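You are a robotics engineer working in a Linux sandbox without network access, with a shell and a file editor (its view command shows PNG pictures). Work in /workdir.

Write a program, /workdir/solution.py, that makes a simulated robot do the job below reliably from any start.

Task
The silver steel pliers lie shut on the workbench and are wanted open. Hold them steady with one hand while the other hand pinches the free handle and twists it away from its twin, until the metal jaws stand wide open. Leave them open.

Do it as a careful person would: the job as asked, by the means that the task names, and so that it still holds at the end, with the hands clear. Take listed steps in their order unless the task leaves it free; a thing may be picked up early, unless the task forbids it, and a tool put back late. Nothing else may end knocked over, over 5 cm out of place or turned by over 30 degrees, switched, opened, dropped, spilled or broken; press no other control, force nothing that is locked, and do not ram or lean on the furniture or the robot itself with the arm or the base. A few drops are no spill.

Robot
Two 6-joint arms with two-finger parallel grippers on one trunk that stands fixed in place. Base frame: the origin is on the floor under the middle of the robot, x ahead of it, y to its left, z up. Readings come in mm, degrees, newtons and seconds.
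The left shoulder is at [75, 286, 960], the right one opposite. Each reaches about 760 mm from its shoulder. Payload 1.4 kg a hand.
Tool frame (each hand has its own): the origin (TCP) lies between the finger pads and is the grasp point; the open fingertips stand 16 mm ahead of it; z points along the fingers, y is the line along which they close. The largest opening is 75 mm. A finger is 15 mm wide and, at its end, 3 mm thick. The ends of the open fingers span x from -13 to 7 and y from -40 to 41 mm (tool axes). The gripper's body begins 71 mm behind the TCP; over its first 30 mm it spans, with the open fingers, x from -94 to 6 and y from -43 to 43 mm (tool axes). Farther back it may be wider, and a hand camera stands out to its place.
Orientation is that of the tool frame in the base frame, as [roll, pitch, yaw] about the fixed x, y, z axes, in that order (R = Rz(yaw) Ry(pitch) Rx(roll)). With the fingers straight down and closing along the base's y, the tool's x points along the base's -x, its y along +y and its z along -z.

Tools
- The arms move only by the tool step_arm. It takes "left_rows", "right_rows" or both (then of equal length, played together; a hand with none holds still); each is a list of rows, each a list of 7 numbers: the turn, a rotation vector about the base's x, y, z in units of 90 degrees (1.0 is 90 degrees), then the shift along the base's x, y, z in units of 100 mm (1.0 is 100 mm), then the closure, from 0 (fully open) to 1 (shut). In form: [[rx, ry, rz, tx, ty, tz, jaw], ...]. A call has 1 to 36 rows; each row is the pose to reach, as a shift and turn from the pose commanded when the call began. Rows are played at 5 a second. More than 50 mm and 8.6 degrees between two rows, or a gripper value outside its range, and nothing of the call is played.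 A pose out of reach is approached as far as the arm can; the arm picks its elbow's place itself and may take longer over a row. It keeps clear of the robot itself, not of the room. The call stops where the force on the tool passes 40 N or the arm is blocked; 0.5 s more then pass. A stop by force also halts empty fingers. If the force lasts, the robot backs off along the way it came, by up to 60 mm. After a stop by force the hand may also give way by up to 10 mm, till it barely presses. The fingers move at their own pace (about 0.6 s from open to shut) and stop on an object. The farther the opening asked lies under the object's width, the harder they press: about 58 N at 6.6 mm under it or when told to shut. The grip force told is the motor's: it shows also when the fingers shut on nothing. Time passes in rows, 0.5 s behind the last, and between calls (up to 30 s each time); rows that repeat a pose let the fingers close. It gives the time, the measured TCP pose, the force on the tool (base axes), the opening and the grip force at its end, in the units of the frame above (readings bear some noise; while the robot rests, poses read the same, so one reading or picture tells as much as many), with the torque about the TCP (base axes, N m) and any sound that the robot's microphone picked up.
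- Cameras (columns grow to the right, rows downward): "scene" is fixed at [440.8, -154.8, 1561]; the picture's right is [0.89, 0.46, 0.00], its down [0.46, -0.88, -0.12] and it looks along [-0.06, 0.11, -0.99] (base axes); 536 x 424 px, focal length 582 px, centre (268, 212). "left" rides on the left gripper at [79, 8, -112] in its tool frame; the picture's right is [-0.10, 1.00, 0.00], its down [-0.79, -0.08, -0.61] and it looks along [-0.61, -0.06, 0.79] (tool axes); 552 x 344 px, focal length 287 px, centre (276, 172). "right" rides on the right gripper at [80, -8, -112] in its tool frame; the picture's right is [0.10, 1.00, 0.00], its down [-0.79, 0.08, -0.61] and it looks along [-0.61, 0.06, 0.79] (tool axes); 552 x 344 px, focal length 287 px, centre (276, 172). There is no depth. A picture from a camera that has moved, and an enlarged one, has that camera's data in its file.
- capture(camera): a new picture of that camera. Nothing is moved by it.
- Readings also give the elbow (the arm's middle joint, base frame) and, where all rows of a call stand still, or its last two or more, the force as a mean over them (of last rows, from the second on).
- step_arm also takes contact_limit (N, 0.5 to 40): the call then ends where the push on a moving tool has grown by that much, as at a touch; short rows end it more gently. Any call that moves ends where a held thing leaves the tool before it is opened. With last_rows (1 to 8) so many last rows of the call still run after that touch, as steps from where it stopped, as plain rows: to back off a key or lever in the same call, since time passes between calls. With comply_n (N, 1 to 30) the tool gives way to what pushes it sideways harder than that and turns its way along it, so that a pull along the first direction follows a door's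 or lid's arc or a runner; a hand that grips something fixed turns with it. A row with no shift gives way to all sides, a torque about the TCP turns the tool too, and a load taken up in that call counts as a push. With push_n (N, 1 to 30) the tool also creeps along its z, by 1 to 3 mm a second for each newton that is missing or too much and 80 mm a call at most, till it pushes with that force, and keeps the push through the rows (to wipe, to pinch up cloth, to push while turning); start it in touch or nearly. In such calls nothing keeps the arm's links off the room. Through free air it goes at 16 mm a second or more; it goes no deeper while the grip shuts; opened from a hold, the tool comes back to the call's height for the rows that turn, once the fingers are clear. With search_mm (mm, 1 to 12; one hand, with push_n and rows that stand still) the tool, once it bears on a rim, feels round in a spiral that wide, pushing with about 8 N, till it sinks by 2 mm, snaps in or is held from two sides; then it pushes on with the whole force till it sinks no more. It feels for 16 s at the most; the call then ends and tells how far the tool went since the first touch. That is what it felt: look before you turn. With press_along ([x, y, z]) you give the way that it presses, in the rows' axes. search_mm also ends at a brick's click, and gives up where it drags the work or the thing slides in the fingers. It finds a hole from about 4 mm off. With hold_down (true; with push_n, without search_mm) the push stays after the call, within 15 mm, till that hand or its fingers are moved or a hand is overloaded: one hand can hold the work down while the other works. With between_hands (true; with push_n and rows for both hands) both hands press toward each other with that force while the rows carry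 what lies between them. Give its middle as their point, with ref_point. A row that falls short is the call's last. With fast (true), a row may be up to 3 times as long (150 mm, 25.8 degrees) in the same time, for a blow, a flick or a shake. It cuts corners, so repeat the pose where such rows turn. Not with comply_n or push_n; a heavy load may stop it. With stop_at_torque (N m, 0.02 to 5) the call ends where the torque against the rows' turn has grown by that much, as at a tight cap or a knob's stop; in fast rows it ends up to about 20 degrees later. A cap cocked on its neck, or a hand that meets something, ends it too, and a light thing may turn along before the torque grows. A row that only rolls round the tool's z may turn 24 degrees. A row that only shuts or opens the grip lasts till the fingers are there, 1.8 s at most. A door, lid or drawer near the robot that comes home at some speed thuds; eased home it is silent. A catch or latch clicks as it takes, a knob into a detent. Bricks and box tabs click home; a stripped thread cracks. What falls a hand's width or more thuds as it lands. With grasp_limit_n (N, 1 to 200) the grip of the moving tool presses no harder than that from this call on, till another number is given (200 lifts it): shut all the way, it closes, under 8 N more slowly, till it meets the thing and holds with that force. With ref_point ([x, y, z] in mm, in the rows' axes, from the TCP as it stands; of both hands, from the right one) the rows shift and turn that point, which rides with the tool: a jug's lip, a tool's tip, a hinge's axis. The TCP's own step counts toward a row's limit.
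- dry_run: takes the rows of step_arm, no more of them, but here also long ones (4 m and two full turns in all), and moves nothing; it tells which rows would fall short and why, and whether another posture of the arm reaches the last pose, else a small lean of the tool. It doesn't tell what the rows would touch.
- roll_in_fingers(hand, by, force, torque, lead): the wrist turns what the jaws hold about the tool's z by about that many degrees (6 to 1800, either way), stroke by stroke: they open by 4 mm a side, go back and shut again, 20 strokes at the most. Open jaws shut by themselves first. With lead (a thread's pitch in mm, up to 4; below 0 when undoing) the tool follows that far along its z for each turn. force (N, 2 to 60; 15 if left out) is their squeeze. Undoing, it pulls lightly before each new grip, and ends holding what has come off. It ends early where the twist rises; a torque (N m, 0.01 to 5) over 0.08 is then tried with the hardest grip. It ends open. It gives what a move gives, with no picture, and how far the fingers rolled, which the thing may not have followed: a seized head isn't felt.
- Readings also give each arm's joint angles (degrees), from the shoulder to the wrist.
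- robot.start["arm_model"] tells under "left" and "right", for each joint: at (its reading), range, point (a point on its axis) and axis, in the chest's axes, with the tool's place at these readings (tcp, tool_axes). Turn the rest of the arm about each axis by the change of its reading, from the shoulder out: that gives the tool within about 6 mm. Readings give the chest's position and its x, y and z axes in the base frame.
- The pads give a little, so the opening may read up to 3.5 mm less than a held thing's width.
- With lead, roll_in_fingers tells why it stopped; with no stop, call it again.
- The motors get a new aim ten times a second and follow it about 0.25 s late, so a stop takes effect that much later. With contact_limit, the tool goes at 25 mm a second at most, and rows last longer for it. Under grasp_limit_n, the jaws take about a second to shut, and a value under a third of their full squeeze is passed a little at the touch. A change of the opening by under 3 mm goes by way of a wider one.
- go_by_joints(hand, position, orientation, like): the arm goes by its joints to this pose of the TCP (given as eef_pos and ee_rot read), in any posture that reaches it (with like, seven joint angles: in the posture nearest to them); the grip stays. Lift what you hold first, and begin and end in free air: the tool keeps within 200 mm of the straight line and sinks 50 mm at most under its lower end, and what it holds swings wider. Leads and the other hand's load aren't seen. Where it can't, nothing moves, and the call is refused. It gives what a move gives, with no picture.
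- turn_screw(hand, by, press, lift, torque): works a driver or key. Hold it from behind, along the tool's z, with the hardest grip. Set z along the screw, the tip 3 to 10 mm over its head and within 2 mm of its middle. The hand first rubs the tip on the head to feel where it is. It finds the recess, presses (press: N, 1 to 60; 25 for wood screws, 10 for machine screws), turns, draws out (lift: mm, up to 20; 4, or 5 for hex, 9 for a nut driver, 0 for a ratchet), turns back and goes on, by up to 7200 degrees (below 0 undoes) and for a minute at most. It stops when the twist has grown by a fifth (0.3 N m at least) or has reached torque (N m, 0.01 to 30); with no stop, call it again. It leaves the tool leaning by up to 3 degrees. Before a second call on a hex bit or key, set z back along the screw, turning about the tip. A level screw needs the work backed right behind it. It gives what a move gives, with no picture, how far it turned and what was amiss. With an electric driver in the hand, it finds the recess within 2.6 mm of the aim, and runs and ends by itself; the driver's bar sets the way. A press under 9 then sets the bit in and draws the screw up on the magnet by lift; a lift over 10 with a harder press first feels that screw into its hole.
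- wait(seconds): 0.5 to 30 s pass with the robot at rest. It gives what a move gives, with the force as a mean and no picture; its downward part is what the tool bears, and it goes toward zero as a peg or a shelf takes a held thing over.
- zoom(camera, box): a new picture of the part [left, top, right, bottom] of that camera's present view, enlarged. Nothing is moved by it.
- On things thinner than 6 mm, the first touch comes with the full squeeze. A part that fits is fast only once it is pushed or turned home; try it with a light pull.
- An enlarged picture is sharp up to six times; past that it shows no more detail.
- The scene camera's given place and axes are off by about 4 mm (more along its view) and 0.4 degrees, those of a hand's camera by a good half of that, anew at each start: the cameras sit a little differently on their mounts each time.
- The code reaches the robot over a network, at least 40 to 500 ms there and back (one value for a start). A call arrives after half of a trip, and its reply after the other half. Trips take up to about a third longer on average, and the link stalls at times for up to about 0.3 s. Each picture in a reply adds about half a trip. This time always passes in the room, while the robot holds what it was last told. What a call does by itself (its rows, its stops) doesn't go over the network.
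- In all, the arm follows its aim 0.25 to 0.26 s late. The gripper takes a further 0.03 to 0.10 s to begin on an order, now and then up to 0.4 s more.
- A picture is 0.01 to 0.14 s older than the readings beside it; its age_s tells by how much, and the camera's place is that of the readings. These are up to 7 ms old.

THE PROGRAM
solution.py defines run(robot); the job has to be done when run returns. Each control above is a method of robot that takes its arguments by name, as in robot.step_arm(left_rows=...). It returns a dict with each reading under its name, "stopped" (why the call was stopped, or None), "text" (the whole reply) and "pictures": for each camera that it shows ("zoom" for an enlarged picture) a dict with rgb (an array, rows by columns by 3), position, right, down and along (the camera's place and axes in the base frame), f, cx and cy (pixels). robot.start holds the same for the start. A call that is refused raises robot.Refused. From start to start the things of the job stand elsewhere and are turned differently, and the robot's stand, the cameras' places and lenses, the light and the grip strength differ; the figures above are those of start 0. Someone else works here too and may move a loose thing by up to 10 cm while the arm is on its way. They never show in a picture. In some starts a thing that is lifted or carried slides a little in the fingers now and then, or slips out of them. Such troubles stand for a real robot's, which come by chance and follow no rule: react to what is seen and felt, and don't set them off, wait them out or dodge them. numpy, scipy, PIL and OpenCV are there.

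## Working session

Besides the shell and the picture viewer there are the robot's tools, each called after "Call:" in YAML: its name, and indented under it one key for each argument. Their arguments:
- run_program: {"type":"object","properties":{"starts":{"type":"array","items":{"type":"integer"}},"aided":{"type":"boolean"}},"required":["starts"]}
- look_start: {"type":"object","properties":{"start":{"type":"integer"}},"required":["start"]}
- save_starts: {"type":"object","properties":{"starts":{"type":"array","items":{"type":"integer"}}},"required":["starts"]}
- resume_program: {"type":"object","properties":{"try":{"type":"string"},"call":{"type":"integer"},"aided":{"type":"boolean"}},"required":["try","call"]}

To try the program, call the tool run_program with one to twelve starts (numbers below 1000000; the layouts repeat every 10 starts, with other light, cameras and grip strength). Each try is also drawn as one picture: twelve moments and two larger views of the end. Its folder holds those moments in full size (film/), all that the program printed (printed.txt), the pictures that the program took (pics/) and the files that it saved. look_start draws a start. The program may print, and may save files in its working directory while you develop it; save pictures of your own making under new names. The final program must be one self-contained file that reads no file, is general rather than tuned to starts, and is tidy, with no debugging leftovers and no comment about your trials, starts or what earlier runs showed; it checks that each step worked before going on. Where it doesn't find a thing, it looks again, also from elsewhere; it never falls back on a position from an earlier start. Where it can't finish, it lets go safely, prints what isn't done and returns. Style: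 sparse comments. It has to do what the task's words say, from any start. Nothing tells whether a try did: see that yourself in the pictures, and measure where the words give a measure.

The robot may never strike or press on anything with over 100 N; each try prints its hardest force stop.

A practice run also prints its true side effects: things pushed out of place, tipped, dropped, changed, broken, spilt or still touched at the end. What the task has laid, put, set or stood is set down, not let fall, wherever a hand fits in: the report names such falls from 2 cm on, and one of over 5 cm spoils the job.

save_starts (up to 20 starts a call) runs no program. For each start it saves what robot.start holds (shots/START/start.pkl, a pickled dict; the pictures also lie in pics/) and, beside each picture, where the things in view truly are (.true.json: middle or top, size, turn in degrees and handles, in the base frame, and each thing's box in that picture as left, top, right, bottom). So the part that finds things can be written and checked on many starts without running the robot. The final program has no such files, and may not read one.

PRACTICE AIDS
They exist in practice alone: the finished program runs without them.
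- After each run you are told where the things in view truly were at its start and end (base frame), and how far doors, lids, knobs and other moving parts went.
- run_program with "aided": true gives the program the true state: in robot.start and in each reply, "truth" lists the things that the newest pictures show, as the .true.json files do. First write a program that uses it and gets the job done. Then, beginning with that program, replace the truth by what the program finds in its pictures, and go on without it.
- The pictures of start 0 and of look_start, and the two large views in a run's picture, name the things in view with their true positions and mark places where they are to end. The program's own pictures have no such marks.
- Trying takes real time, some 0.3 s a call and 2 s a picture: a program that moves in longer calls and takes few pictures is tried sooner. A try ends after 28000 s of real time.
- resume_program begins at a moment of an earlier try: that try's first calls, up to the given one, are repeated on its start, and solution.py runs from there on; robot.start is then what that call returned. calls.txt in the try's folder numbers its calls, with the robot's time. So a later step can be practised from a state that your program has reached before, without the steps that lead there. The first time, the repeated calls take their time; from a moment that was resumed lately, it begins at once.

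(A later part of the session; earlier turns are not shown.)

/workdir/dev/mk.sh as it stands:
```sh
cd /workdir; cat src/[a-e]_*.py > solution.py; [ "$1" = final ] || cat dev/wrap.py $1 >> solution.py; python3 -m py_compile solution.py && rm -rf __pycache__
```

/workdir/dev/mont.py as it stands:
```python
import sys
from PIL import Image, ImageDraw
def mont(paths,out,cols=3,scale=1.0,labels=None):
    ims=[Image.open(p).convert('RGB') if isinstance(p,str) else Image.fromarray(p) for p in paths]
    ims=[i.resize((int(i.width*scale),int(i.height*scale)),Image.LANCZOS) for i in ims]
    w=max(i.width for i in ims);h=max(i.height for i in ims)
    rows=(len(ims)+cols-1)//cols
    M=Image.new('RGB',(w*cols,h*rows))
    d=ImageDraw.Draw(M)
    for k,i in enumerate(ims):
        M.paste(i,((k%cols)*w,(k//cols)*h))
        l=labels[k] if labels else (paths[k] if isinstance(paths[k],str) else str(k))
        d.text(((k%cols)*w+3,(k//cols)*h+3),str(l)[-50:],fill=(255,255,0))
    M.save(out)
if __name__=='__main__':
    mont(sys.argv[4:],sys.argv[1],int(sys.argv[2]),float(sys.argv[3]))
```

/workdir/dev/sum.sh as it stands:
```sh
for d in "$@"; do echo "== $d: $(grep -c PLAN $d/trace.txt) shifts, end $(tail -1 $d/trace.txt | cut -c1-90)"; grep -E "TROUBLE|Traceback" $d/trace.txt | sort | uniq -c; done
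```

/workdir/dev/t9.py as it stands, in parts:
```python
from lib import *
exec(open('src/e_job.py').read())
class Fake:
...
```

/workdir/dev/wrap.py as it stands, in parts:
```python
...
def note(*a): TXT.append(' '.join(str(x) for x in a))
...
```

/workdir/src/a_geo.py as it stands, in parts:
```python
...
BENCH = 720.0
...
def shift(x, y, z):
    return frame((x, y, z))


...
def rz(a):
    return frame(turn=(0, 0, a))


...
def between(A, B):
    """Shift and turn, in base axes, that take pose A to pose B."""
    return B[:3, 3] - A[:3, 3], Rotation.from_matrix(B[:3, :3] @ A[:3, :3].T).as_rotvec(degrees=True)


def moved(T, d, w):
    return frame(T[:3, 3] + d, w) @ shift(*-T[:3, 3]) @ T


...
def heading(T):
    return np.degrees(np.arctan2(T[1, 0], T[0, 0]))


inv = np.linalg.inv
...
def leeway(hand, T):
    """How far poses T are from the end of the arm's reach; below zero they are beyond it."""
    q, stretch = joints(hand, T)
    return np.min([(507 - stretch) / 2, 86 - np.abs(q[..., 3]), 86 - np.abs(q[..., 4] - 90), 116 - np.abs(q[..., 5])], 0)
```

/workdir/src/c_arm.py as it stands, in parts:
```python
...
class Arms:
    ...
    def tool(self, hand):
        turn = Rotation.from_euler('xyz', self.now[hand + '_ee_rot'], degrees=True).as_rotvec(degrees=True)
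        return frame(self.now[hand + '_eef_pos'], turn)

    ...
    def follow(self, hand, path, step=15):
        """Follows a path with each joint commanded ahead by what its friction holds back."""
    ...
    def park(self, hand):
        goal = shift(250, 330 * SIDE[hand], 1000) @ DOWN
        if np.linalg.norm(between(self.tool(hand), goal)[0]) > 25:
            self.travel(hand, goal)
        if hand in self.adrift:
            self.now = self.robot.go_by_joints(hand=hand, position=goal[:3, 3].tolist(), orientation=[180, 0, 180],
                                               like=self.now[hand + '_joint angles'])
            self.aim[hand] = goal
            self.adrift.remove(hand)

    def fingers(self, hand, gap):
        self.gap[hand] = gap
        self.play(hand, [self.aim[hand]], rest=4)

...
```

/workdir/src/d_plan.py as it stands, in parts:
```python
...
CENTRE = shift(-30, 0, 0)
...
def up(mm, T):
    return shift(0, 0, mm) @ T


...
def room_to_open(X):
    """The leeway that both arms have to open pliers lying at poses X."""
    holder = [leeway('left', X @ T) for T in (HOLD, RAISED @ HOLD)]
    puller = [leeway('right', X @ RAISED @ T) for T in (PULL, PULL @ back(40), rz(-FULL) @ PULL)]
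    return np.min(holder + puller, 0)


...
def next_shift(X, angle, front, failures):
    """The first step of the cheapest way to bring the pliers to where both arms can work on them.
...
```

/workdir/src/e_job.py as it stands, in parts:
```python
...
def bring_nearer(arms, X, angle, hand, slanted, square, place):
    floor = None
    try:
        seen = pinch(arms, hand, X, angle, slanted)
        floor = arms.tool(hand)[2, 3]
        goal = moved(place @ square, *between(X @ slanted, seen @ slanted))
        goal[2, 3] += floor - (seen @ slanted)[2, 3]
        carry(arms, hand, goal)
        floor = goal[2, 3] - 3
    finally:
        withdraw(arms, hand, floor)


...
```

Call:
run_program:
  starts: [0,2,3,4,5,7,8,9]
  aided: true

```text
start 0: the program ran to its end; ended at 131 s after 63 calls; force stops 0; side effects: none; picture: runs/014_start0/film.png
truly, at the start (base frame, mm): steel pliers middle [516.0, -96.0, 724.0], turned -81.0 degrees; pliers handle middle [509.0, -85.0, 725.0], turned to 0.0 degrees (shut 0.0, open 36.0); extension cord middle [482.0, 282.0, 673.0]
truly, at the end (base frame, mm): steel pliers middle [520.0, -57.0, 724.0], turned -4.0 degrees; pliers handle middle [491.0, -69.0, 725.0], turned to 36.0 degrees (shut 0.0, open 36.0); extension cord middle [482.0, 282.0, 673.0]
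truly, parts that move: pliers handle turns from 0 (shut) to 36 (open) degrees: 0 at the start, 0 to 36 on the way, 36 at the end; right box flap turns from 0 (shut) to 212 (open) degrees: 212 at the start, 212 to 212 on the way, 212 at the end
The pliers lie open by 36 degrees.

start 2: the program ran to its end; ended at 147 s after 77 calls; force stops 0; side effects: none; picture: runs/014_start2/film.png
truly, at the start (base frame, mm): steel pliers middle [552.0, -163.0, 724.0], turned 93.0 degrees; pliers handle middle [557.0, -174.0, 725.0], turned to 0.0 degrees (shut 0.0, open 36.0); extension cord middle [482.0, 232.0, 673.0]; three-way socket block middle [687.0, 73.0, 730.0], turned -171.0 degrees; orange tester screwdriver middle [680.0, -49.0, 726.0], turned -12.0 degrees; plug cover middle [683.0, 170.0, 731.0], turned 48.0 degrees; brass pin middle [693.0, 148.0, 726.0], turned 48.0 degrees; lead plug middle [683.0, 170.0, 724.0], turned 48.0 degrees; white plug middle [722.0, -71.0, 740.0], turned 161.0 degrees; white plug middle [741.0, 97.0, 756.0], turned -161.0 degrees; white plug middle [739.0, 89.0, 731.0], turned -178.0 degrees; white plug middle [762.0, 70.0, 766.0], turned 109.0 degrees; white plug middle [728.0, -109.0, 733.0], turned -151.0 degrees
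truly, at the end (base frame, mm): steel pliers middle [554.0, 17.0, 724.0], turned -13.0 degrees; pliers handle middle [524.0, 11.0, 725.0], turned to 35.9 degrees (shut 0.0, open 36.0); extension cord middle [482.0, 232.0, 673.0]
truly, parts that move: pliers handle turns from 0 (shut) to 36 (open) degrees: 0 at the start, 0 to 36 on the way, 35.9 at the end; right box flap turns from 0 (shut) to 212 (open) degrees: 212 at the start, 212 to 212 on the way, 212 at the end
The pliers lie open by 36 degrees.

start 3: the program ran to its end; ended at 104 s after 60 calls; force stops 0; side effects: none; picture: runs/014_start3/film.png
truly, at the start (base frame, mm): steel pliers middle [523.0, 70.0, 724.0], turned 76.0 degrees; pliers handle middle [525.0, 58.0, 725.0], turned to 0.0 degrees (shut 0.0, open 36.0); extension cord middle [532.0, 282.0, 673.0]
truly, at the end (base frame, mm): steel pliers middle [524.0, -1.0, 724.0], turned -9.0 degrees; pliers handle middle [494.0, -9.0, 725.0], turned to 36.0 degrees (shut 0.0, open 36.0); extension cord middle [532.0, 282.0, 673.0]
truly, parts that move: pliers handle turns from 0 (shut) to 36 (open) degrees: 0 at the start, -0.8 to 36 on the way, 36 at the end; right box flap turns from 0 (shut) to 212 (open) degrees: 212 at the start, 212 to 212 on the way, 212 at the end
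The pliers lie open by 36 degrees.

start 4: the program ran to its end; ended at 144 s after 79 calls; force stops 0; side effects: none; picture: runs/014_start4/film.png
truly, at the start (base frame, mm): steel pliers middle [540.0, -80.0, 724.0], turned -107.0 degrees; pliers handle middle [538.0, -68.0, 725.0], turned to 0.0 degrees (shut 0.0, open 36.0); extension cord middle [532.0, 282.0, 673.0]
truly, at the end (base frame, mm): steel pliers middle [544.0, 4.0, 724.0], turned -14.0 degrees; pliers handle middle [514.0, -2.0, 725.0], turned to 35.7 degrees (shut 0.0, open 36.0); extension cord middle [532.0, 282.0, 673.0]
truly, parts that move: pliers handle turns from 0 (shut) to 36 (open) degrees: 0 at the start, -1 to 35.8 on the way, 35.7 at the end; right box flap turns from 0 (shut) to 212 (open) degrees: 212 at the start, 212 to 212 on the way, 212 at the end
The pliers lie open by 36 degrees.

start 5: the program ran to its end; ended at 160 s after 82 calls; force stops 0; side effects: none; picture: runs/014_start5/film.png
truly, at the start (base frame, mm): steel pliers middle [580.0, -168.0, 724.0], turned -150.0 degrees; pliers handle middle [587.0, -158.0, 725.0], turned to 0.0 degrees (shut 0.0, open 36.0); extension cord middle [532.0, 232.0, 673.0]
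truly, at the end (base frame, mm): steel pliers middle [564.0, 18.0, 724.0], turned -14.0 degrees; pliers handle middle [534.0, 11.0, 725.0], turned to 36.0 degrees (shut 0.0, open 36.0); extension cord middle [532.0, 232.0, 673.0]
truly, parts that move: pliers handle turns from 0 (shut) to 36 (open) degrees: 0 at the start, -0.9 to 36 on the way, 36 at the end; right box flap turns from 0 (shut) to 212 (open) degrees: 212 at the start, 212 to 212 on the way, 212 at the end
The pliers lie open by 36 degrees.

start 7: the program ran to its end; ended at 134 s after 65 calls; force stops 0; side effects: none; picture: runs/014_start7/film.png
truly, at the start (base frame, mm): steel pliers middle [522.0, 47.0, 724.0], turned 100.0 degrees; pliers handle middle [528.0, 36.0, 725.0], turned to 0.0 degrees (shut 0.0, open 36.0); extension cord middle [532.0, 332.0, 673.0]; orange tester screwdriver middle [730.0, 51.0, 726.0], turned -12.0 degrees
truly, at the end (base frame, mm): steel pliers middle [524.0, -36.0, 724.0], turned -4.0 degrees; pliers handle middle [495.0, -47.0, 725.0], turned to 36.0 degrees (shut 0.0, open 36.0); extension cord middle [532.0, 332.0, 673.0]
truly, parts that move: pliers handle turns from 0 (shut) to 36 (open) degrees: 0 at the start, -1 to 36 on the way, 36 at the end; right box flap turns from 0 (shut) to 212 (open) degrees: 212 at the start, 212 to 212 on the way, 212 at the end
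The pliers lie open by 36 degrees.

start 8: the program ran to its end; ended at 102 s after 61 calls; force stops 0; side effects: none; picture: runs/014_start8/film.png
truly, at the start (base frame, mm): steel pliers middle [493.0, 167.0, 724.0], turned 0.0 degrees; pliers handle middle [482.0, 163.0, 725.0], turned to 0.0 degrees (shut 0.0, open 36.0); extension cord middle [482.0, 332.0, 673.0]; plug cover middle [683.0, 270.0, 731.0], turned 48.0 degrees; lead plug middle [683.0, 270.0, 724.0], turned 48.0 degrees; insulating tape roll middle [664.0, 471.0, 814.0], turned -70.0 degrees; three-way socket block middle [687.0, 173.0, 730.0], turned -171.0 degrees; black screwdriver middle [616.0, 520.0, 814.0], turned 95.0 degrees
truly, at the end (base frame, mm): steel pliers middle [515.0, 59.0, 724.0], turned -9.0 degrees; pliers handle middle [485.0, 51.0, 725.0], turned to 36.0 degrees (shut 0.0, open 36.0); extension cord middle [482.0, 332.0, 673.0]
truly, parts that move: pliers handle turns from 0 (shut) to 36 (open) degrees: 0 at the start, -0.2 to 36 on the way, 36 at the end; right box flap turns from 0 (shut) to 212 (open) degrees: 212 at the start, 212 to 212 on the way, 212 at the end
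The pliers lie open by 36 degrees.

start 9: the program ran to its end; ended at 140 s after 79 calls; force stops 0; side effects: none; picture: runs/014_start9/film.png
truly, at the start (base frame, mm): steel pliers middle [615.0, -120.0, 724.0], turned -115.0 degrees; pliers handle middle [616.0, -108.0, 725.0], turned to 0.0 degrees (shut 0.0, open 36.0); extension cord middle [582.0, 282.0, 673.0]
truly, at the end (base frame, mm): steel pliers middle [569.0, 17.0, 724.0], turned -13.0 degrees; pliers handle middle [539.0, 11.0, 725.0], turned to 35.8 degrees (shut 0.0, open 36.0)
truly, parts that move: pliers handle turns from 0 (shut) to 36 (open) degrees: 0 at the start, -0.9 to 36 on the way, 35.8 at the end; left box flap turns from 0 (shut) to 204 (open) degrees: 204 at the start, 204 to 204 on the way, 204 at the end; right box flap turns from 0 (shut) to 212 (open) degrees: 212 at the start, 212 to 212 on the way, 212 at the end
The pliers lie open by 35 degrees.
```

```bash
cd /workdir && sh dev/sum.sh runs/014_start* && mkdir -p keep && cp -r src keep/src_v2 && for s in 0 2 3 4 5 7 8 9; do grep -E "fingers left" runs/014_start$s/trace.txt | tail -1 | sed 's/lag.*TRUE//' | cut -c1-120;  grep -E "glide left" runs/014_start$s/trace.txt | tail -2 | head -1 | sed 's/lag.*TRUE//' | cut -c1-150; done
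```

```text
== runs/014_start0: 1 shifts, end 128 survey scene #16 good 213/217 ang 35.7 at [511.8 -52.4 720. ] 139 room 29
== runs/014_start2: 2 shifts, end 145 survey scene #21 good 215/217 ang 36.0 at [556.7  18.5 720. ] 130 room 19
== runs/014_start3: 1 shifts, end 102 survey scene #16 good 216/217 ang 35.8 at [523.9   5.3 720. ] 133 room 28
== runs/014_start4: 2 shifts, end 141 survey scene #21 good 212/217 ang 35.8 at [536.3   2.2 720. ] 129 room 24
== runs/014_start5: 2 shifts, end 157 survey scene #21 good 213/217 ang 36.4 at [558.9  18.8 720. ] 130 room 18
== runs/014_start7: 1 shifts, end 131 survey scene #17 good 211/217 ang 35.7 at [516.8 -46.9 720. ] 138 room 28
== runs/014_start8: 1 shifts, end 100 survey scene #16 good 212/217 ang 36.0 at [510.8  50.  720. ] 133 room 24
== runs/014_start9: 2 shifts, end 137 survey scene #22 good 214/217 ang 35.5 at [555.   14.1 720. ] 129 room 22
119 fingers left  [520.0, -57.0, 724.0] yaw -4.0 tilt 0 z [720.0, 728.0] open 36.0
116 glide left err [ 0.7 -1.   3. ] [-0.2 -0.3 -0. ]  [520.0, -57.0, 727.0] yaw -4.0 tilt 4 z [718.0, 736.0] open 36.0
137 fingers left  [554.0, 17.0, 724.0] yaw -13.0 tilt 0 z [720.0, 728.0] open 35.9
135 glide left err [ 2.4 -0.8  3. ] [-0.3 -0.6  0. ]  [555.0, 17.0, 727.0] yaw -13.0 tilt 4 z [718.0, 736.0] open 36.0
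94 fingers left  [524.0, -1.0, 724.0] yaw -9.0 tilt 0 z [720.0, 728.0] open 36.0
92 glide left err [ 1.  -1.4  2.1] [-0.2 -0.4  0.1]  [524.0, 0.0, 727.0] yaw -10.0 tilt 5 z [717.0, 737.0] open 36.0
132 fingers left  [544.0, 4.0, 724.0] yaw -14.0 tilt 0 z [720.0, 728.0] open 35.7
130 glide left err [ 1.1 -0.7  2.4] [-0.1 -0.4  0.1]  [544.0, 4.0, 726.0] yaw -14.0 tilt 3 z [719.0, 734.0] open 35.8
149 fingers left  [564.0, 18.0, 724.0] yaw -14.0 tilt 0 z [720.0, 728.0] open 36.0
146 glide left err [-0.1 -0.8  2.4] [ 0.1  0.1 -0.1]  [565.0, 18.0, 727.0] yaw -14.0 tilt 5 z [717.0, 738.0] open 36.0
122 fingers left  [524.0, -36.0, 724.0] yaw -4.0 tilt 0 z [720.0, 728.0] open 36.0
120 glide left err [ 1.6 -1.5  2.4] [-0.1 -0.2  0. ]  [524.0, -36.0, 728.0] yaw -5.0 tilt 7 z [716.0, 740.0] open 35.9
92 fingers left  [515.0, 59.0, 724.0] yaw -9.0 tilt 0 z [720.0, 728.0] open 36.0
90 glide left err [ 1.9 -1.   2.8] [-0.2 -0.5  0. ]  [515.0, 60.0, 727.0] yaw -10.0 tilt 5 z [717.0, 736.0] open 36.0
130 fingers left  [569.0, 17.0, 724.0] yaw -13.0 tilt 0 z [720.0, 728.0] open 35.8
128 glide left err [ 1.8 -0.9  3.1] [-0.2 -0.5  0.1]  [569.0, 18.0, 727.0] yaw -13.0 tilt 4 z [718.0, 736.0] open 36.0
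```

Call:
run_program:
  starts: [100,101,102,103,104,105,106,107,108,109]

```text
start 100: the program ran to its end; ended at 120 s after 64 calls; force stops 0; side effects: none; picture: runs/015_start100/film.png
truly, at the start (base frame, mm): steel pliers middle [516.0, -96.0, 724.0], turned -81.0 degrees; pliers handle middle [509.0, -85.0, 725.0], turned to 0.0 degrees (shut 0.0, open 36.0); extension cord middle [482.0, 282.0, 673.0]; orange tester screwdriver middle [680.0, 1.0, 726.0], turned -12.0 degrees; white plug middle [747.0, -100.0, 737.0], turned 85.0 degrees; white plug middle [722.0, -21.0, 740.0], turned 161.0 degrees; white plug middle [728.0, -59.0, 733.0], turned -151.0 degrees
truly, at the end (base frame, mm): steel pliers middle [525.0, -55.0, 724.0], turned -5.0 degrees; pliers handle middle [496.0, -65.0, 725.0], turned to 35.7 degrees (shut 0.0, open 36.0); extension cord middle [482.0, 282.0, 673.0]
truly, parts that move: pliers handle turns from 0 (shut) to 36 (open) degrees: 0 at the start, -0.3 to 35.7 on the way, 35.7 at the end; right box flap turns from 0 (shut) to 212 (open) degrees: 212 at the start, 212 to 212 on the way, 212 at the end; back box flap turns from 0 (shut) to 100 (open) degrees: 100 at the start, 100 to 100 on the way, 100 at the end
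The pliers lie open by 36 degrees.

start 101: the program ran to its end; ended at 189 s after 98 calls; force stops 0; side effects: none; picture: runs/015_start101/film.png
truly, at the start (base frame, mm): steel pliers middle [630.0, 94.0, 724.0], turned 157.0 degrees; pliers handle middle [642.0, 94.0, 725.0], turned to 0.0 degrees (shut 0.0, open 36.0); extension cord middle [582.0, 282.0, 673.0]
truly, at the end (base frame, mm): steel pliers middle [570.0, 15.0, 724.0], turned -12.0 degrees; pliers handle middle [540.0, 8.0, 725.0], turned to 36.0 degrees (shut 0.0, open 36.0)
truly, parts that move: pliers handle turns from 0 (shut) to 36 (open) degrees: 0 at the start, -1 to 36 on the way, 36 at the end
The pliers lie open by 36 degrees.

start 102: the program ran to its end; ended at 133 s after 81 calls; force stops 0; side effects: none; picture: runs/015_start102/film.png
truly, at the start (base frame, mm): steel pliers middle [552.0, -163.0, 724.0], turned 93.0 degrees; pliers handle middle [557.0, -174.0, 725.0], turned to 0.0 degrees (shut 0.0, open 36.0); extension cord middle [482.0, 232.0, 673.0]; three-way socket block middle [687.0, 73.0, 730.0], turned -171.0 degrees; orange tester screwdriver middle [680.0, -49.0, 726.0], turned -12.0 degrees; plug cover middle [683.0, 170.0, 731.0], turned 48.0 degrees; lead plug middle [683.0, 170.0, 724.0], turned 48.0 degrees; white plug middle [722.0, -71.0, 740.0], turned 161.0 degrees; white plug middle [741.0, 97.0, 756.0], turned -161.0 degrees; white plug middle [747.0, -150.0, 737.0], turned 85.0 degrees; white plug middle [762.0, 70.0, 766.0], turned 109.0 degrees; white plug middle [728.0, -109.0, 733.0], turned -151.0 degrees
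truly, at the end (base frame, mm): steel pliers middle [553.0, 24.0, 724.0], turned -15.0 degrees; pliers handle middle [523.0, 19.0, 725.0], turned to 36.0 degrees (shut 0.0, open 36.0); extension cord middle [482.0, 232.0, 673.0]
truly, parts that move: pliers handle turns from 0 (shut) to 36 (open) degrees: 0 at the start, -0.3 to 36 on the way, 36 at the end; right box flap turns from 0 (shut) to 212 (open) degrees: 212 at the start, 212 to 212 on the way, 212 at the end
The pliers lie open by 36 degrees.

start 103: the program ran to its end; ended at 104 s after 62 calls; force stops 0; side effects: none; picture: runs/015_start103/film.png
truly, at the start (base frame, mm): steel pliers middle [523.0, 70.0, 724.0], turned 76.0 degrees; pliers handle middle [525.0, 58.0, 725.0], turned to 0.0 degrees (shut 0.0, open 36.0); extension cord middle [532.0, 282.0, 673.0]; plug cover middle [733.0, 220.0, 731.0], turned 48.0 degrees; lead plug middle [733.0, 220.0, 724.0], turned 48.0 degrees; insulating tape roll middle [714.0, 421.0, 814.0], turned -70.0 degrees
truly, at the end (base frame, mm): steel pliers middle [524.0, 39.0, 724.0], turned -10.0 degrees; pliers handle middle [495.0, 31.0, 725.0], turned to 35.8 degrees (shut 0.0, open 36.0); extension cord middle [532.0, 282.0, 673.0]
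truly, parts that move: pliers handle turns from 0 (shut) to 36 (open) degrees: 0 at the start, -0.3 to 36 on the way, 35.8 at the end; right box flap turns from 0 (shut) to 212 (open) degrees: 212 at the start, 212 to 212 on the way, 212 at the end; back box flap turns from 0 (shut) to 100 (open) degrees: 100 at the start, 100 to 100 on the way, 100 at the end
The pliers lie open by 36 degrees.

start 104: the program ran to its end; ended at 139 s after 86 calls; force stops 0; side effects: none; picture: runs/015_start104/film.png
truly, at the start (base frame, mm): steel pliers middle [540.0, -80.0, 724.0], turned -107.0 degrees; pliers handle middle [538.0, -68.0, 725.0], turned to 0.0 degrees (shut 0.0, open 36.0); extension cord middle [532.0, 282.0, 673.0]
truly, at the end (base frame, mm): steel pliers middle [544.0, -18.0, 724.0], turned -15.0 degrees; pliers handle middle [513.0, -23.0, 725.0], turned to 35.9 degrees (shut 0.0, open 36.0); extension cord middle [532.0, 282.0, 673.0]
truly, parts that move: pliers handle turns from 0 (shut) to 36 (open) degrees: 0 at the start, -1 to 36 on the way, 35.9 at the end; right box flap turns from 0 (shut) to 212 (open) degrees: 212 at the start, 212 to 212 on the way, 212 at the end
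The pliers lie open by 36 degrees.

start 105: the program ran to its end; ended at 131 s after 77 calls; force stops 0; side effects: none; picture: runs/015_start105/film.png
truly, at the start (base frame, mm): steel pliers middle [580.0, -168.0, 724.0], turned -150.0 degrees; pliers handle middle [587.0, -158.0, 725.0], turned to 0.0 degrees (shut 0.0, open 36.0); extension cord middle [532.0, 232.0, 673.0]
truly, at the end (base frame, mm): steel pliers middle [584.0, 25.0, 724.0], turned -9.0 degrees; pliers handle middle [554.0, 16.0, 725.0], turned to 36.0 degrees (shut 0.0, open 36.0); extension cord middle [532.0, 232.0, 673.0]
truly, parts that move: pliers handle turns from 0 (shut) to 36 (open) degrees: 0 at the start, -1 to 36 on the way, 36 at the end; right box flap turns from 0 (shut) to 212 (open) degrees: 212 at the start, 212 to 212 on the way, 212 at the end
The pliers lie open by 35 degrees.

start 106: the program ran to its end; ended at 107 s after 63 calls; force stops 0; side effects: none; picture: runs/015_start106/film.png
truly, at the start (base frame, mm): steel pliers middle [473.0, -10.0, 724.0], turned -71.0 degrees; pliers handle middle [465.0, -1.0, 725.0], turned to 0.0 degrees (shut 0.0, open 36.0); extension cord middle [482.0, 232.0, 673.0]; plug cover middle [683.0, 170.0, 731.0], turned 48.0 degrees; three-way socket block middle [687.0, 73.0, 730.0], turned -171.0 degrees
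truly, at the end (base frame, mm): steel pliers middle [527.0, 12.0, 724.0], turned -8.0 degrees; pliers handle middle [497.0, 3.0, 725.0], turned to 35.5 degrees (shut 0.0, open 36.0); extension cord middle [482.0, 232.0, 673.0]
truly, parts that move: pliers handle turns from 0 (shut) to 36 (open) degrees: 0 at the start, -0.7 to 35.7 on the way, 35.5 at the end; right box flap turns from 0 (shut) to 212 (open) degrees: 212 at the start, 212 to 212 on the way, 212 at the end
The pliers lie open by 35 degrees.

start 107: the program ran to its end; ended at 116 s after 60 calls; force stops 0; side effects: none; picture: runs/015_start107/film.png
truly, at the start (base frame, mm): steel pliers middle [522.0, 47.0, 724.0], turned 100.0 degrees; pliers handle middle [528.0, 36.0, 725.0], turned to 0.0 degrees (shut 0.0, open 36.0); extension cord middle [532.0, 332.0, 673.0]; three-way socket block middle [736.0, 174.0, 730.0], turned -171.0 degrees; plug cover middle [733.0, 270.0, 731.0], turned 48.0 degrees; lead plug middle [733.0, 270.0, 724.0], turned 48.0 degrees; brass pin middle [743.0, 249.0, 726.0], turned 48.0 degrees; orange tester screwdriver middle [730.0, 51.0, 726.0], turned -12.0 degrees; brass pin middle [756.0, 263.0, 726.0], turned 48.0 degrees
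truly, at the end (base frame, mm): steel pliers middle [529.0, 21.0, 724.0], turned -11.0 degrees; pliers handle middle [500.0, 13.0, 725.0], turned to 35.8 degrees (shut 0.0, open 36.0); extension cord middle [532.0, 332.0, 673.0]
truly, parts that move: pliers handle turns from 0 (shut) to 36 (open) degrees: 0 at the start, -1 to 36 on the way, 35.8 at the end; right box flap turns from 0 (shut) to 212 (open) degrees: 212 at the start, 212 to 212 on the way, 212 at the end
The pliers lie open by 36 degrees.

start 108: the program ran to its end; ended at 110 s after 60 calls; force stops 0; side effects: none; picture: runs/015_start108/film.png
truly, at the start (base frame, mm): steel pliers middle [493.0, 167.0, 724.0], turned 0.0 degrees; pliers handle middle [482.0, 163.0, 725.0], turned to 0.0 degrees (shut 0.0, open 36.0); extension cord middle [482.0, 332.0, 673.0]; black screwdriver middle [616.0, 520.0, 814.0], turned 95.0 degrees; insulating tape roll middle [664.0, 471.0, 814.0], turned -70.0 degrees; glass cup middle [716.0, 439.0, 839.0], turned -90.0 degrees; plug cover middle [683.0, 270.0, 731.0], turned 48.0 degrees; lead plug middle [683.0, 270.0, 724.0], turned 48.0 degrees; three-way socket block middle [687.0, 173.0, 730.0], turned -171.0 degrees; white plug middle [737.0, 270.0, 761.0], turned 172.0 degrees
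truly, at the end (base frame, mm): steel pliers middle [528.0, 19.0, 724.0], turned -10.0 degrees; pliers handle middle [499.0, 11.0, 725.0], turned to 36.0 degrees (shut 0.0, open 36.0); extension cord middle [482.0, 332.0, 673.0]
truly, parts that move: pliers handle turns from 0 (shut) to 36 (open) degrees: 0 at the start, 0 to 36 on the way, 36 at the end; right box flap turns from 0 (shut) to 212 (open) degrees: 212 at the start, 212 to 212 on the way, 212 at the end
The pliers lie open by 36 degrees.

start 109: the program ran to its end; ended at 143 s after 78 calls; force stops 0; side effects: none; picture: runs/015_start109/film.png
truly, at the start (base frame, mm): steel pliers middle [615.0, -120.0, 724.0], turned -115.0 degrees; pliers handle middle [616.0, -108.0, 725.0], turned to 0.0 degrees (shut 0.0, open 36.0); extension cord middle [582.0, 282.0, 673.0]
truly, at the end (base frame, mm): steel pliers middle [565.0, 15.0, 724.0], turned -9.0 degrees; pliers handle middle [536.0, 7.0, 725.0], turned to 36.0 degrees (shut 0.0, open 36.0)
truly, parts that move: pliers handle turns from 0 (shut) to 36 (open) degrees: 0 at the start, -1 to 36 on the way, 36 at the end
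The pliers lie open by 36 degrees.
```

```bash
cd /workdir && sh dev/sum.sh runs/015_start*; for d in runs/015_start*; do grep look $d/trace.txt | awk '{split($6,a,"/"); r=a[1]/a[2]; if(m==""||r<m){m=r;l=$0}} END{print substr(l,1,110)}'; done
```

```text
== runs/015_start100: 1 shifts, end 117 survey scene #16 good 212/217 ang 35.7 at [511.9 -50.6 720. ] 138 room 30
== runs/015_start101: 3 shifts, end 187 survey scene #26 good 217/217 ang 35.7 at [559.6  13.9 720. ] 131 room 16
== runs/015_start102: 2 shifts, end 131 survey scene #21 good 214/217 ang 35.5 at [543.2  21.  719.9] 128 room 22
== runs/015_start103: 1 shifts, end 101 survey scene #16 good 215/217 ang 35.5 at [512.8  37.5 720. ] 133 room 24
== runs/015_start104: 2 shifts, end 137 survey scene #22 good 214/217 ang 35.5 at [533.1 -13.1 720. ] 127 room 24
== runs/015_start105: 2 shifts, end 129 survey scene #21 good 206/217 ang 35.1 at [559.7  18.4 720. ] 133 room 12
== runs/015_start106: 1 shifts, end 105 survey scene #16 good 208/217 ang 34.9 at [514.1   3.4 720. ] 134 room 29
== runs/015_start107: 1 shifts, end 113 survey scene #16 good 213/217 ang 35.6 at [526.3  22.  720. ] 132 room 25
== runs/015_start108: 1 shifts, end 107 survey scene #16 good 210/217 ang 36.1 at [515.3  13.  720. ] 134 room 27
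== runs/015_start109: 2 shifts, end 140 survey scene #21 good 214/217 ang 35.8 at [553.7  17.4 720. ] 133 room 15
90 look left #14 good 123/148 ang 35.0 d [-0.8  0.9  0.1] w [-0.   1.  -0.2] tip [-59.4 -16.3   3. ]
139 look right #21 good 168/217 ang 0.6 d [ 0.9  3.  -1.9] w [-2.2 -2.   0.3] tip [-132.4  100.9   80.6]
95 look right #16 good 178/212 ang 3.5 d [-0.1  9.6 -7.5] w [-0.5  3.1  1.7] tip [-123.5  119.    83.5]
65 look right #11 good 174/217 ang 2.2 d [ 0.8  3.1 -3.9] w [-0.1  2.2 -2.2] tip [-123.7  110.1   81.4]
112 look left #20 good 113/152 ang 34.9 d [-1.3  1.3  0.3] w [-0.2  0.1 -0.9] tip [-62.3 -16.6   3.6]
105 look left #19 good 126/152 ang 35.3 d [-0.5  1.  -0.1] w [-0.9  1.4 -0.2] tip [-61.2 -16.8   3.8]
65 look right #11 good 167/205 ang 1.6 d [ 5.7 13.6 12.8] w [ 3.  -1.4  1.8] tip [-124.8  108.4   74.9]
87 look left #14 good 120/151 ang 35.1 d [-0.3  0.4  0.3] w [-1.1  2.2 -0.4] tip [-59.7 -16.9   3.2]
67 look right #11 good 177/212 ang 1.8 d [-1.5  8.5 -9.2] w [-0.8  2.   0.7] tip [-127.2  113.1   86.5]
102 look right #16 good 165/206 ang 5.3 d [ 1.9 -1.5 15.5] w [ 1.2 -0.6 -0.7] tip [-114.4  103.9   70.6]
```

View /workdir/runs/015_start101/film.png

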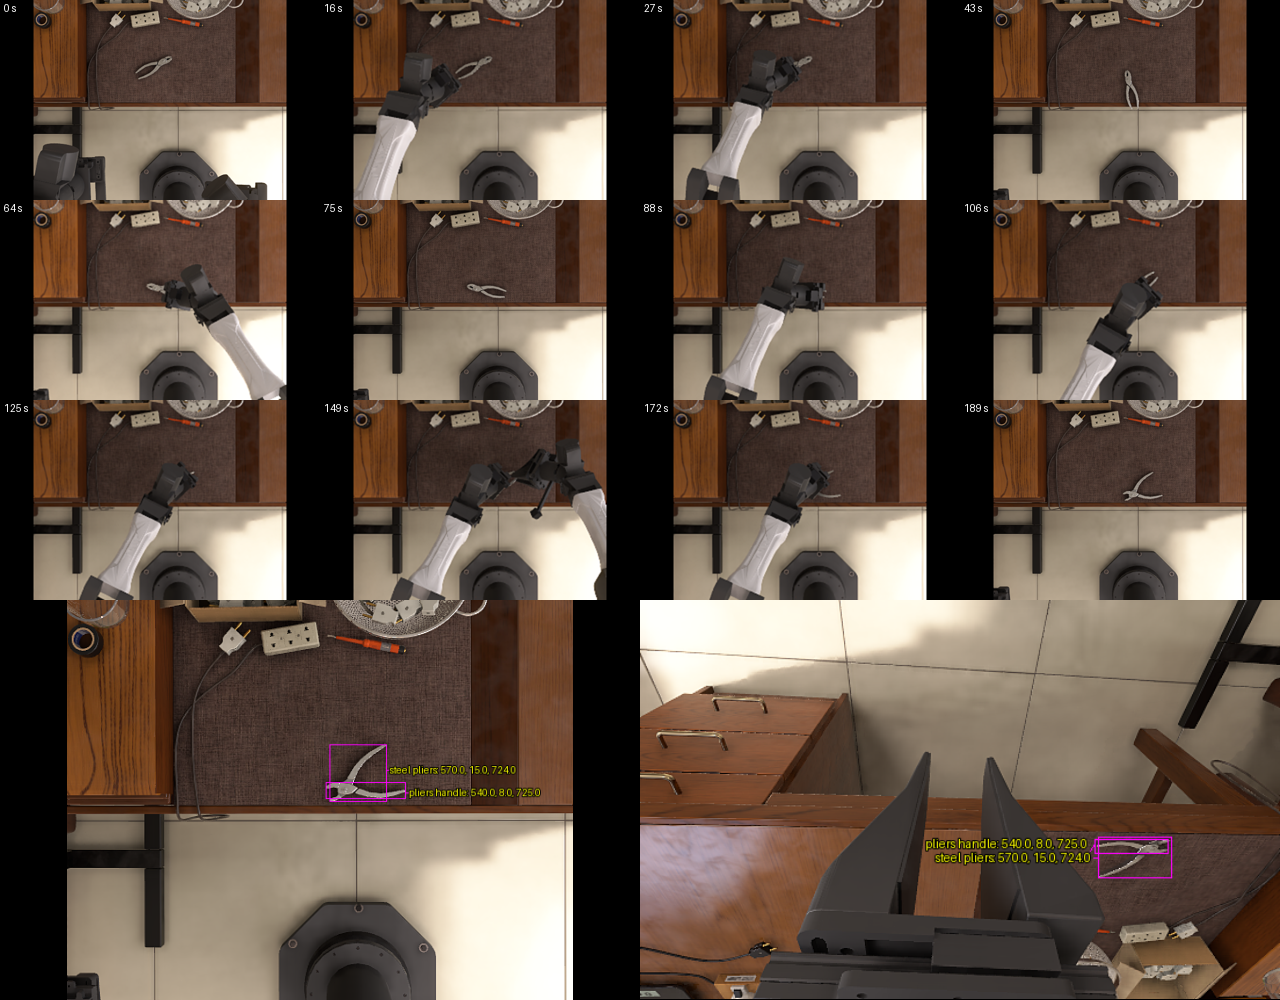

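```bash
cd /workdir && for d in runs/014_start* runs/015_start*; do echo "$d $(grep survey $d/trace.txt | head -1 | cut -d' ' -f9-20) | $(grep look $d/trace.txt | head -1 | sed 's/.* d \[/d [/; s/tip.*//')"; done; cat dev/t2.py; cat dev/lib.py
```

```text
runs/014_start0 at [513.6 -81.8 720. ] 62 room -64 | d [2.6 3.6 0.8] w [ 2.  -2.6 -5.3] 
runs/014_start2 at [ 565.1 -172.2  720. ] -124 room -123 | d [-16.6   0.9  -7.1] w [-0.8  2.7  0.5] 
runs/014_start3 at [530.3  67.4 720. ] -141 room -137 | d [-9.3 -7.7  1.5] w [ 1.3  1.  -1.2] 
runs/014_start4 at [541.8 -75.1 720.1] 36 room -82 | d [1.5 2.4 5.9] w [-2.5 -1.4  1.2] 
runs/014_start5 at [ 590.2 -164.5  720.1] -6 room -153 | d [-6.1  1.2 -2.5] w [ 1.5  0.9 -2.6] 
runs/014_start7 at [525.8  27.9 720.1] -117 room -144 | d [-14.2  -2.   -7.7] w [-0.7  6.6 -1.7] 
runs/014_start8 at [489.5 157.  720. ] 143 room 4 | d [-10.4   8.   -4.9] w [ 0.9  2.1 -1.3] 
runs/014_start9 at [ 612.2 -115.5  720. ] 28 room -130 | d [ 7.7 13.3  9.4] w [ 3.2 -1.7  0.2] 
runs/015_start100 at [508.7 -82.8 720. ] 62 room -64 | d [ 7.4  3.8 -0. ] w [ 1.8 -2.5 -5.1] 
runs/015_start101 at [636.3  90.1 720. ] -60 room -210 | d [ 0.4  1.2 -1.9] w [ 2.6  0.2 -1.7] 
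runs/015_start102 at [ 551. -175.  720.] -125 room -115 | d [-2.7  1.8 -9.7] w [-1.   3.5  1. ] 
runs/015_start103 at [518.8  59.5 719.9] -141 room -129 | d [3.1 2.2 1. ] w [ 1.4  0.9 -0.9] 
runs/015_start104 at [539.  -67.9 720. ] 36 room -79 | d [ 7.7 -4.1  5.3] w [-2.9 -2.2  1.4] 
runs/015_start105 at [ 570.2 -166.1  719.8] -7 room -149 | d [14.6  2.1 -2.2] w [ 1.5  0.7 -2.3] 
runs/015_start106 at [465.3 -10.2 719.9] 71 room -62 | d [2.4 4.8 1.1] w [0.4 0.2 1.3] 
runs/015_start107 at [530.   38.9 720. ] -117 room -148 | d [ -0.1 -14.1  10.7] w [-0.5 -2.6 -0.5] 
runs/015_start108 at [479.8 161.4 719.9] 143 room 7 | d [ 0.5  4.5 -7.5] w [ 0.9  2.5 -1.7] 
runs/015_start109 at [ 614.7 -109.7  719.9] 27 room -131 | d [ 3.4  7.7 10.3] w [ 3.2 -1.   0. ] 
from lib import *
L=[(527,-61,62),(653,66,-60),(537,-196,-124),(499,43,-141),(565,-54,36),(616,-166,-7),(478,26,72),(511,12,-117),(461,184,143),(644,-98,28)]
for x,y,h in L:
    X=shift(x,y,720)@rz(h); front=np.clip((X@CENTRE)[0,3],520,565); out=f'{x,y,h} room {room_to_open(X):.0f}'
    t=time.time()
    for i in range(5):
        if room_to_open(X)>10: break
        (hand,k),G,S,P=next_shift(X,0,front,[])
        out+=f' | {hand[0]} lean {np.degrees(np.arccos(-S[2,2])):.0f} {between(S,G)[1]} m{leeway(hand,X@G):.0f},{leeway(hand,P@S):.0f} -> {(P@CENTRE)[:2,3]} {heading(P):.0f}'
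        X=P
    print(out,f'room {room_to_open(X):.0f} t{time.time()-t:.1f}')
import sys,pickle,time,glob,json
sys.path.insert(0,'/workdir/dev')
for _f in sorted(glob.glob('/workdir/src/[a-d]_*.py')): exec(compile(open(_f).read(),_f,'exec'))
np.set_printoptions(precision=1,suppress=True,linewidth=170)
from mont import mont
def draw(pic,f,img=None):
    im=np.ascontiguousarray(pic['rgb'] if img is None else img).copy()
    uv=project(pic,apply(f['pose'],outline(f['angle'])[0]))
    for (u,v),g,s in zip(np.clip(uv,-1e4,1e4),f['good'],f['seen']):
        cv2.circle(im,(int((u-.5)*8),int((v-.5)*8)),6,(0,255,0) if g else (255,0,0) if s else (0,0,255),-1,cv2.LINE_AA,3)
    return im
def fimg(F): return cv2.cvtColor(np.clip((np.nan_to_num(F,nan=0)-.55)*400,0,255).astype(np.uint8),cv2.COLOR_GRAY2RGB)
```

```bash
cd /workdir && cat > dev/t10.py <<'EOF'
import sys; sys.path.insert(0,'dev')
from lib import *
for x in range(520,621,15):
    P=np.array([shift(x,y,BENCH)@rz(yaw)@inv(CENTRE) for y in range(-90,121,5) for yaw in range(90,170,2)])
    r=room_to_open(P); b=P[r.argmax()]
    print(x,round(r.max(),1),(b@CENTRE)[1,3].round(),round(heading(b)),'n>10',(r>10).sum())
EOF
python3 dev/t10.py; nproc
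```

```text
520 31.8 -30.0 134 n>10 575
535 28.7 -10.0 132 n>10 455
550 24.3 0.0 128 n>10 319
565 21.1 25.0 126 n>10 194
580 16.2 45.0 122 n>10 83
595 11.4 65.0 120 n>10 9
610 5.3 95.0 116 n>10 0
2
```

```bash
cd /workdir && cat > dev/t11.py <<'EOF'
import sys; sys.path.insert(0,'dev')
from lib import *
from multiprocessing import Pool
def f(a):
    x,y=a; n=0
    for yaw in range(0,360,45):
        X=shift(x,y,BENCH)@rz(yaw)@inv(CENTRE)
        try:
            (hand,k),G,S,P=next_shift(X,0,np.clip(x,520,565),[])
            n+= leeway(hand,X@G)>-1
        except Trouble: pass
    return n
xs=(420,620,640,660,680,700,720); ys=range(-270,271,90)
t=time.time()
with Pool(2) as p: r=np.array(p.map(f,[(x,y) for x in xs for y in ys])).reshape(len(xs),-1)
print('y',list(ys))
for x,row in zip(xs,r): print(x,row)
print(time.time()-t)
EOF
OMP_NUM_THREADS=1 python3 dev/t11.py
```

```text
y [-270, -180, -90, 0, 90, 180, 270]
420 [8 8 8 8 8 8 8]
620 [8 8 8 8 8 8 8]
640 [8 8 8 8 8 8 8]
660 [8 8 8 7 8 8 8]
680 [8 8 8 5 8 8 8]
700 [8 8 6 3 6 8 8]
720 [7 6 4 3 4 6 7]
109.49559807777405
```

```bash
cd /workdir && python3 - <<'EOF'
s=open('src/e_job.py').read()
s=s.replace("""        goal = moved(place @ square, *between(X @ slanted, seen @ slanted))
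        goal[2, 3] += floor - (seen @ slanted)[2, 3]
""","""        d, w = between(X @ slanted, seen @ slanted)
        goal = moved(place @ square, [*np.clip(d[:2], -12, 12), floor - (X @ slanted)[2, 3]], w)
""")
open('src/e_job.py','w').write(s)
s=open('src/c_arm.py').read()
s=s.replace("""            self.now = self.robot.go_by_joints(hand=hand, position=goal[:3, 3].tolist(), orientation=[180, 0, 180],
                                               like=self.now[hand + '_joint angles'])
            self.aim[hand] = goal
            self.adrift.remove(hand)
""","""            with contextlib.suppress(self.robot.Refused):
                self.now = self.robot.go_by_joints(hand=hand, position=goal[:3, 3].tolist(), orientation=[180, 0, 180],
                                                   like=self.now[hand + '_joint angles'])
                self.aim[hand] = goal
                self.adrift.remove(hand)
""")
open('src/c_arm.py','w').write(s)
EOF
cat > dev/fault1.py <<'EOF'

# ---- injected faults
N={}
def count(k): N[k]=N.get(k,0)+1; return N[k]
_survey=survey
def survey(arms,camera):
    n=count('survey') if camera=='scene' else 0
    if n in (4,5,6) and not N.get('handseen'):
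        note('FAULT blind scene'); return None
    r=_survey(arms,camera)
    if camera!='scene' and r: N['handseen']=1
    if n==1: note('FAULT moved far'); return shift(-30,80,0)@r[0],r[1]
    if n==2: note('FAULT moved a little'); return shift(-20,-25,0)@r[0]@rz(8),r[1]
    return r
_carry=carry
def carry(arms,hand,goal):
    if count('carry')==1:
        note('FAULT slip in carry')
        arms.follow(hand,[up(12,arms.tool(hand))]); arms.fingers(hand,30); arms.follow(hand,[up(10,arms.tool(hand))]); arms.fingers(hand,0)
    return _carry(arms,hand,goal)
_approach=approach
def approach(arms,hand,X,angle,G):
    X=_approach(arms,hand,X,angle,G)
    puller=arms.gap['left']==0 and hand=='right'
    if puller:
        n=count('puller')
        if n==1: note('FAULT puller misses'); return X@shift(0,14,14)
        if n==2: note('FAULT holder loses'); arms.fingers('left',30); arms.follow('left',[up(6,arms.tool('left'))]); arms.fingers('left',0)
    elif count('pinch')==2:
        note('FAULT finger on handle'); return X@shift(0,13,0)
    return X
EOF
sh dev/mk.sh dev/fault1.py
```

```text
(no output)
```

Call:
run_program:
  starts: [3,9,6]
  aided: true

```text
start 3: the program ran to its end; ended at 285 s after 165 calls; force stops 0; side effects: none; picture: runs/016_start3/film.png
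truly, at the start (base frame, mm): steel pliers middle [523.0, 70.0, 724.0], turned 76.0 degrees; pliers handle middle [525.0, 58.0, 725.0], turned to 0.0 degrees (shut 0.0, open 36.0); extension cord middle [532.0, 282.0, 673.0]
truly, at the end (base frame, mm): steel pliers middle [522.0, 4.0, 724.0], turned -13.0 degrees; pliers handle middle [492.0, -2.0, 725.0], turned to 36.0 degrees (shut 0.0, open 36.0); extension cord middle [532.0, 282.0, 673.0]
truly, parts that move: pliers handle turns from 0 (shut) to 36 (open) degrees: 0 at the start, -1 to 36 on the way, 36 at the end; left box flap turns from 0 (shut) to 204 (open) degrees: 204 at the start, 204 to 204 on the way, 204 at the end; right box flap turns from 0 (shut) to 212 (open) degrees: 212 at the start, 212 to 212 on the way, 212 at the end
The pliers lie open by 36 degrees.

start 9: the program ran to its end; ended at 342 s after 182 calls; force stops 0; side effects: none; picture: runs/016_start9/film.png
truly, at the start (base frame, mm): steel pliers middle [615.0, -120.0, 724.0], turned -115.0 degrees; pliers handle middle [616.0, -108.0, 725.0], turned to 0.0 degrees (shut 0.0, open 36.0); extension cord middle [582.0, 282.0, 673.0]
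truly, at the end (base frame, mm): steel pliers middle [558.0, 18.0, 724.0], turned -16.0 degrees; pliers handle middle [528.0, 13.0, 725.0], turned to 36.0 degrees (shut 0.0, open 36.0)
truly, parts that move: pliers handle turns from 0 (shut) to 36 (open) degrees: 0 at the start, 0 to 36 on the way, 36 at the end; right box flap turns from 0 (shut) to 212 (open) degrees: 212 at the start, 212 to 212 on the way, 212 at the end
The pliers lie open by 36 degrees.

start 6: the program ran to its end; ended at 313 s after 157 calls; force stops 0; side effects: none; picture: runs/016_start6/film.png
truly, at the start (base frame, mm): steel pliers middle [473.0, -10.0, 724.0], turned -71.0 degrees; pliers handle middle [465.0, -1.0, 725.0], turned to 0.0 degrees (shut 0.0, open 36.0); extension cord middle [482.0, 232.0, 673.0]; orange tester screwdriver middle [680.0, -49.0, 726.0], turned -12.0 degrees; plug cover middle [683.0, 170.0, 731.0], turned 48.0 degrees; three-way socket block middle [687.0, 73.0, 730.0], turned -171.0 degrees; lead plug middle [683.0, 170.0, 724.0], turned 48.0 degrees; brass pin middle [693.0, 148.0, 726.0], turned 48.0 degrees; white plug middle [722.0, -71.0, 740.0], turned 161.0 degrees; white plug middle [728.0, -109.0, 733.0], turned -151.0 degrees; white plug middle [747.0, -150.0, 737.0], turned 85.0 degrees
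truly, at the end (base frame, mm): steel pliers middle [516.0, 6.0, 724.0], turned -19.0 degrees; pliers handle middle [486.0, 2.0, 725.0], turned to 35.8 degrees (shut 0.0, open 36.0); extension cord middle [482.0, 232.0, 673.0]
truly, parts that move: pliers handle turns from 0 (shut) to 36 (open) degrees: 0 at the start, 0 to 36 on the way, 35.8 at the end; right box flap turns from 0 (shut) to 212 (open) degrees: 212 at the start, 212 to 212 on the way, 212 at the end
The pliers lie open by 36 degrees.
```

```bash
cd /workdir && for d in runs/016_start*; do echo == $d; grep -E "FAULT|TROUBLE|PLAN|survey|Error" $d/trace.txt | cut -c1-110; done
```

```text
== runs/016_start3
7 survey scene #1 good 217/217 ang -0.0 at [530.3  67.4 720. ] -141 room -137
FAULT moved far
PLAN ('left', np.int64(44)) [520.  45.] 134 slant [0. 0. 0.] lean 27.0 room 41.0 24.0
TROUBLE the left hand does not see the pliers where they were
20 survey scene #4 good 217/217 ang -0.0 at [530.3  67.4 720. ] -141 room -137
FAULT moved a little
PLAN ('left', np.int64(19)) [520.  30.] 134 slant [0. 0. 0.] lean 35.0 room 24.0 27.0
FAULT slip in carry
TROUBLE the left hand has no hold of the handle
59 survey scene #9 good 217/217 ang -0.9 at [526.1  69.4 720. ] -142 room -134
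PLAN ('left', np.int64(7)) [520.  15.] 134 slant [0. 0. 0.] lean 35.0 room 22.0 32.0
FAULT finger on handle
FAULT blind scene
97 survey left #14 good 216/217 ang 0.1 at [514.4   2.9 721.9] 130 room 25
FAULT puller misses
TROUBLE the right hand has no hold of the handle
158 survey scene #23 good 217/217 ang -1.0 at [522.8  10.6 720. ] 131 room 26
FAULT holder loses
TROUBLE the left hand has no hold of the handle
216 survey scene #32 good 217/217 ang 2.1 at [522.9   9.9 720. ] 129 room 24
283 survey scene #44 good 216/217 ang 35.8 at [522.   10.8 720. ] 129 room 24
== runs/016_start6
8 survey scene #1 good 214/217 ang 0.3 at [476.   -2.6 720. ] 72 room -63
FAULT moved far
PLAN ('left', np.int64(7)) [520.  15.] 134 slant [0. 0. 0.] lean 35.0 room 42.0 32.0
FAULT slip in carry
TROUBLE the left hand has no hold of the handle
53 survey scene #6 good 212/217 ang 0.3 at [471.5  -4.8 720. ] 72 room -63
FAULT moved a little
PLAN ('left', np.int64(43)) [520. -15.] 134 slant [0. 0. 0.] lean 35.0 room 25.0 25.0
FAULT finger on handle
90 survey scene #11 good 213/217 ang 1.7 at [520.5   5.1 719.9] 125 room 20
FAULT puller misses
TROUBLE the right hand has no hold of the handle
FAULT blind scene
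162 survey left #20 good 215/217 ang 2.5 at [511.    4.3 719.7] 126 room 20
FAULT holder loses
TROUBLE the left hand has no hold of the handle
239 survey scene #29 good 214/217 ang 3.1 at [517.2   6.4 719.9] 124 room 19
310 survey scene #40 good 211/217 ang 36.2 at [515.1   7.3 720. ] 124 room 19
== runs/016_start9
7 survey scene #1 good 216/217 ang -0.1 at [ 612.2 -115.5  720. ] 28 room -130
FAULT moved far
PLAN ('right', np.int64(36)) [565.  60.] 86 slant [0. 0. 0.] lean 42.0 room 49.0 14.0
TROUBLE the right hand does not see the pliers where they were
21 survey scene #4 good 216/217 ang -0.1 at [ 612.2 -115.5  720. ] 28 room -130
FAULT moved a little
PLAN ('right', np.int64(24)) [565.  75.] 80 slant [ 0.  0. -8.] lean 42.0 room 71.0 13.0
TROUBLE the right hand does not see the pliers where they were
34 survey scene #7 good 217/217 ang -0.1 at [ 612.2 -115.5  720. ] 28 room -130
PLAN ('right', np.int64(48)) [565.  60.] 80 slant [0. 0. 0.] lean 42.0 room 57.0 14.0
FAULT slip in carry
TROUBLE the right hand has no hold of the handle
FAULT blind scene
75 survey left #12 good 18/198 ang 2.6 at [ 578.1 -110.1  676.2] 21 room -138
FAULT blind scene
88 survey right #14 good 154/155 ang 0.3 at [615.4 -99.3 725.8] 26 room -130
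PLAN ('right', np.int64(60)) [565.  60.] 80 slant [0. 0. 0.] lean 42.0 room 59.0 13.0
FAULT finger on handle
124 survey scene #19 good 166/166 ang 0.9 at [549.5  51.2 720. ] 81 room -42
PLAN ('left', np.int64(66)) [565.  15.] 128 slant [0. 0. 0.] lean 42.0 room 16.0 18.0
156 survey scene #24 good 216/217 ang 0.8 at [553.1  12.6 720. ] 130 room 21
FAULT puller misses
TROUBLE the right hand has no hold of the handle
212 survey scene #33 good 215/217 ang 1.5 at [549.2  14.4 720. ] 131 room 22
FAULT holder loses
TROUBLE the left hand has no hold of the handle
275 survey scene #42 good 215/217 ang 3.0 at [548.2  14.8 720. ] 127 room 22
340 survey scene #53 good 214/217 ang 35.7 at [544.4  15.3 720. ] 127 room 22
```

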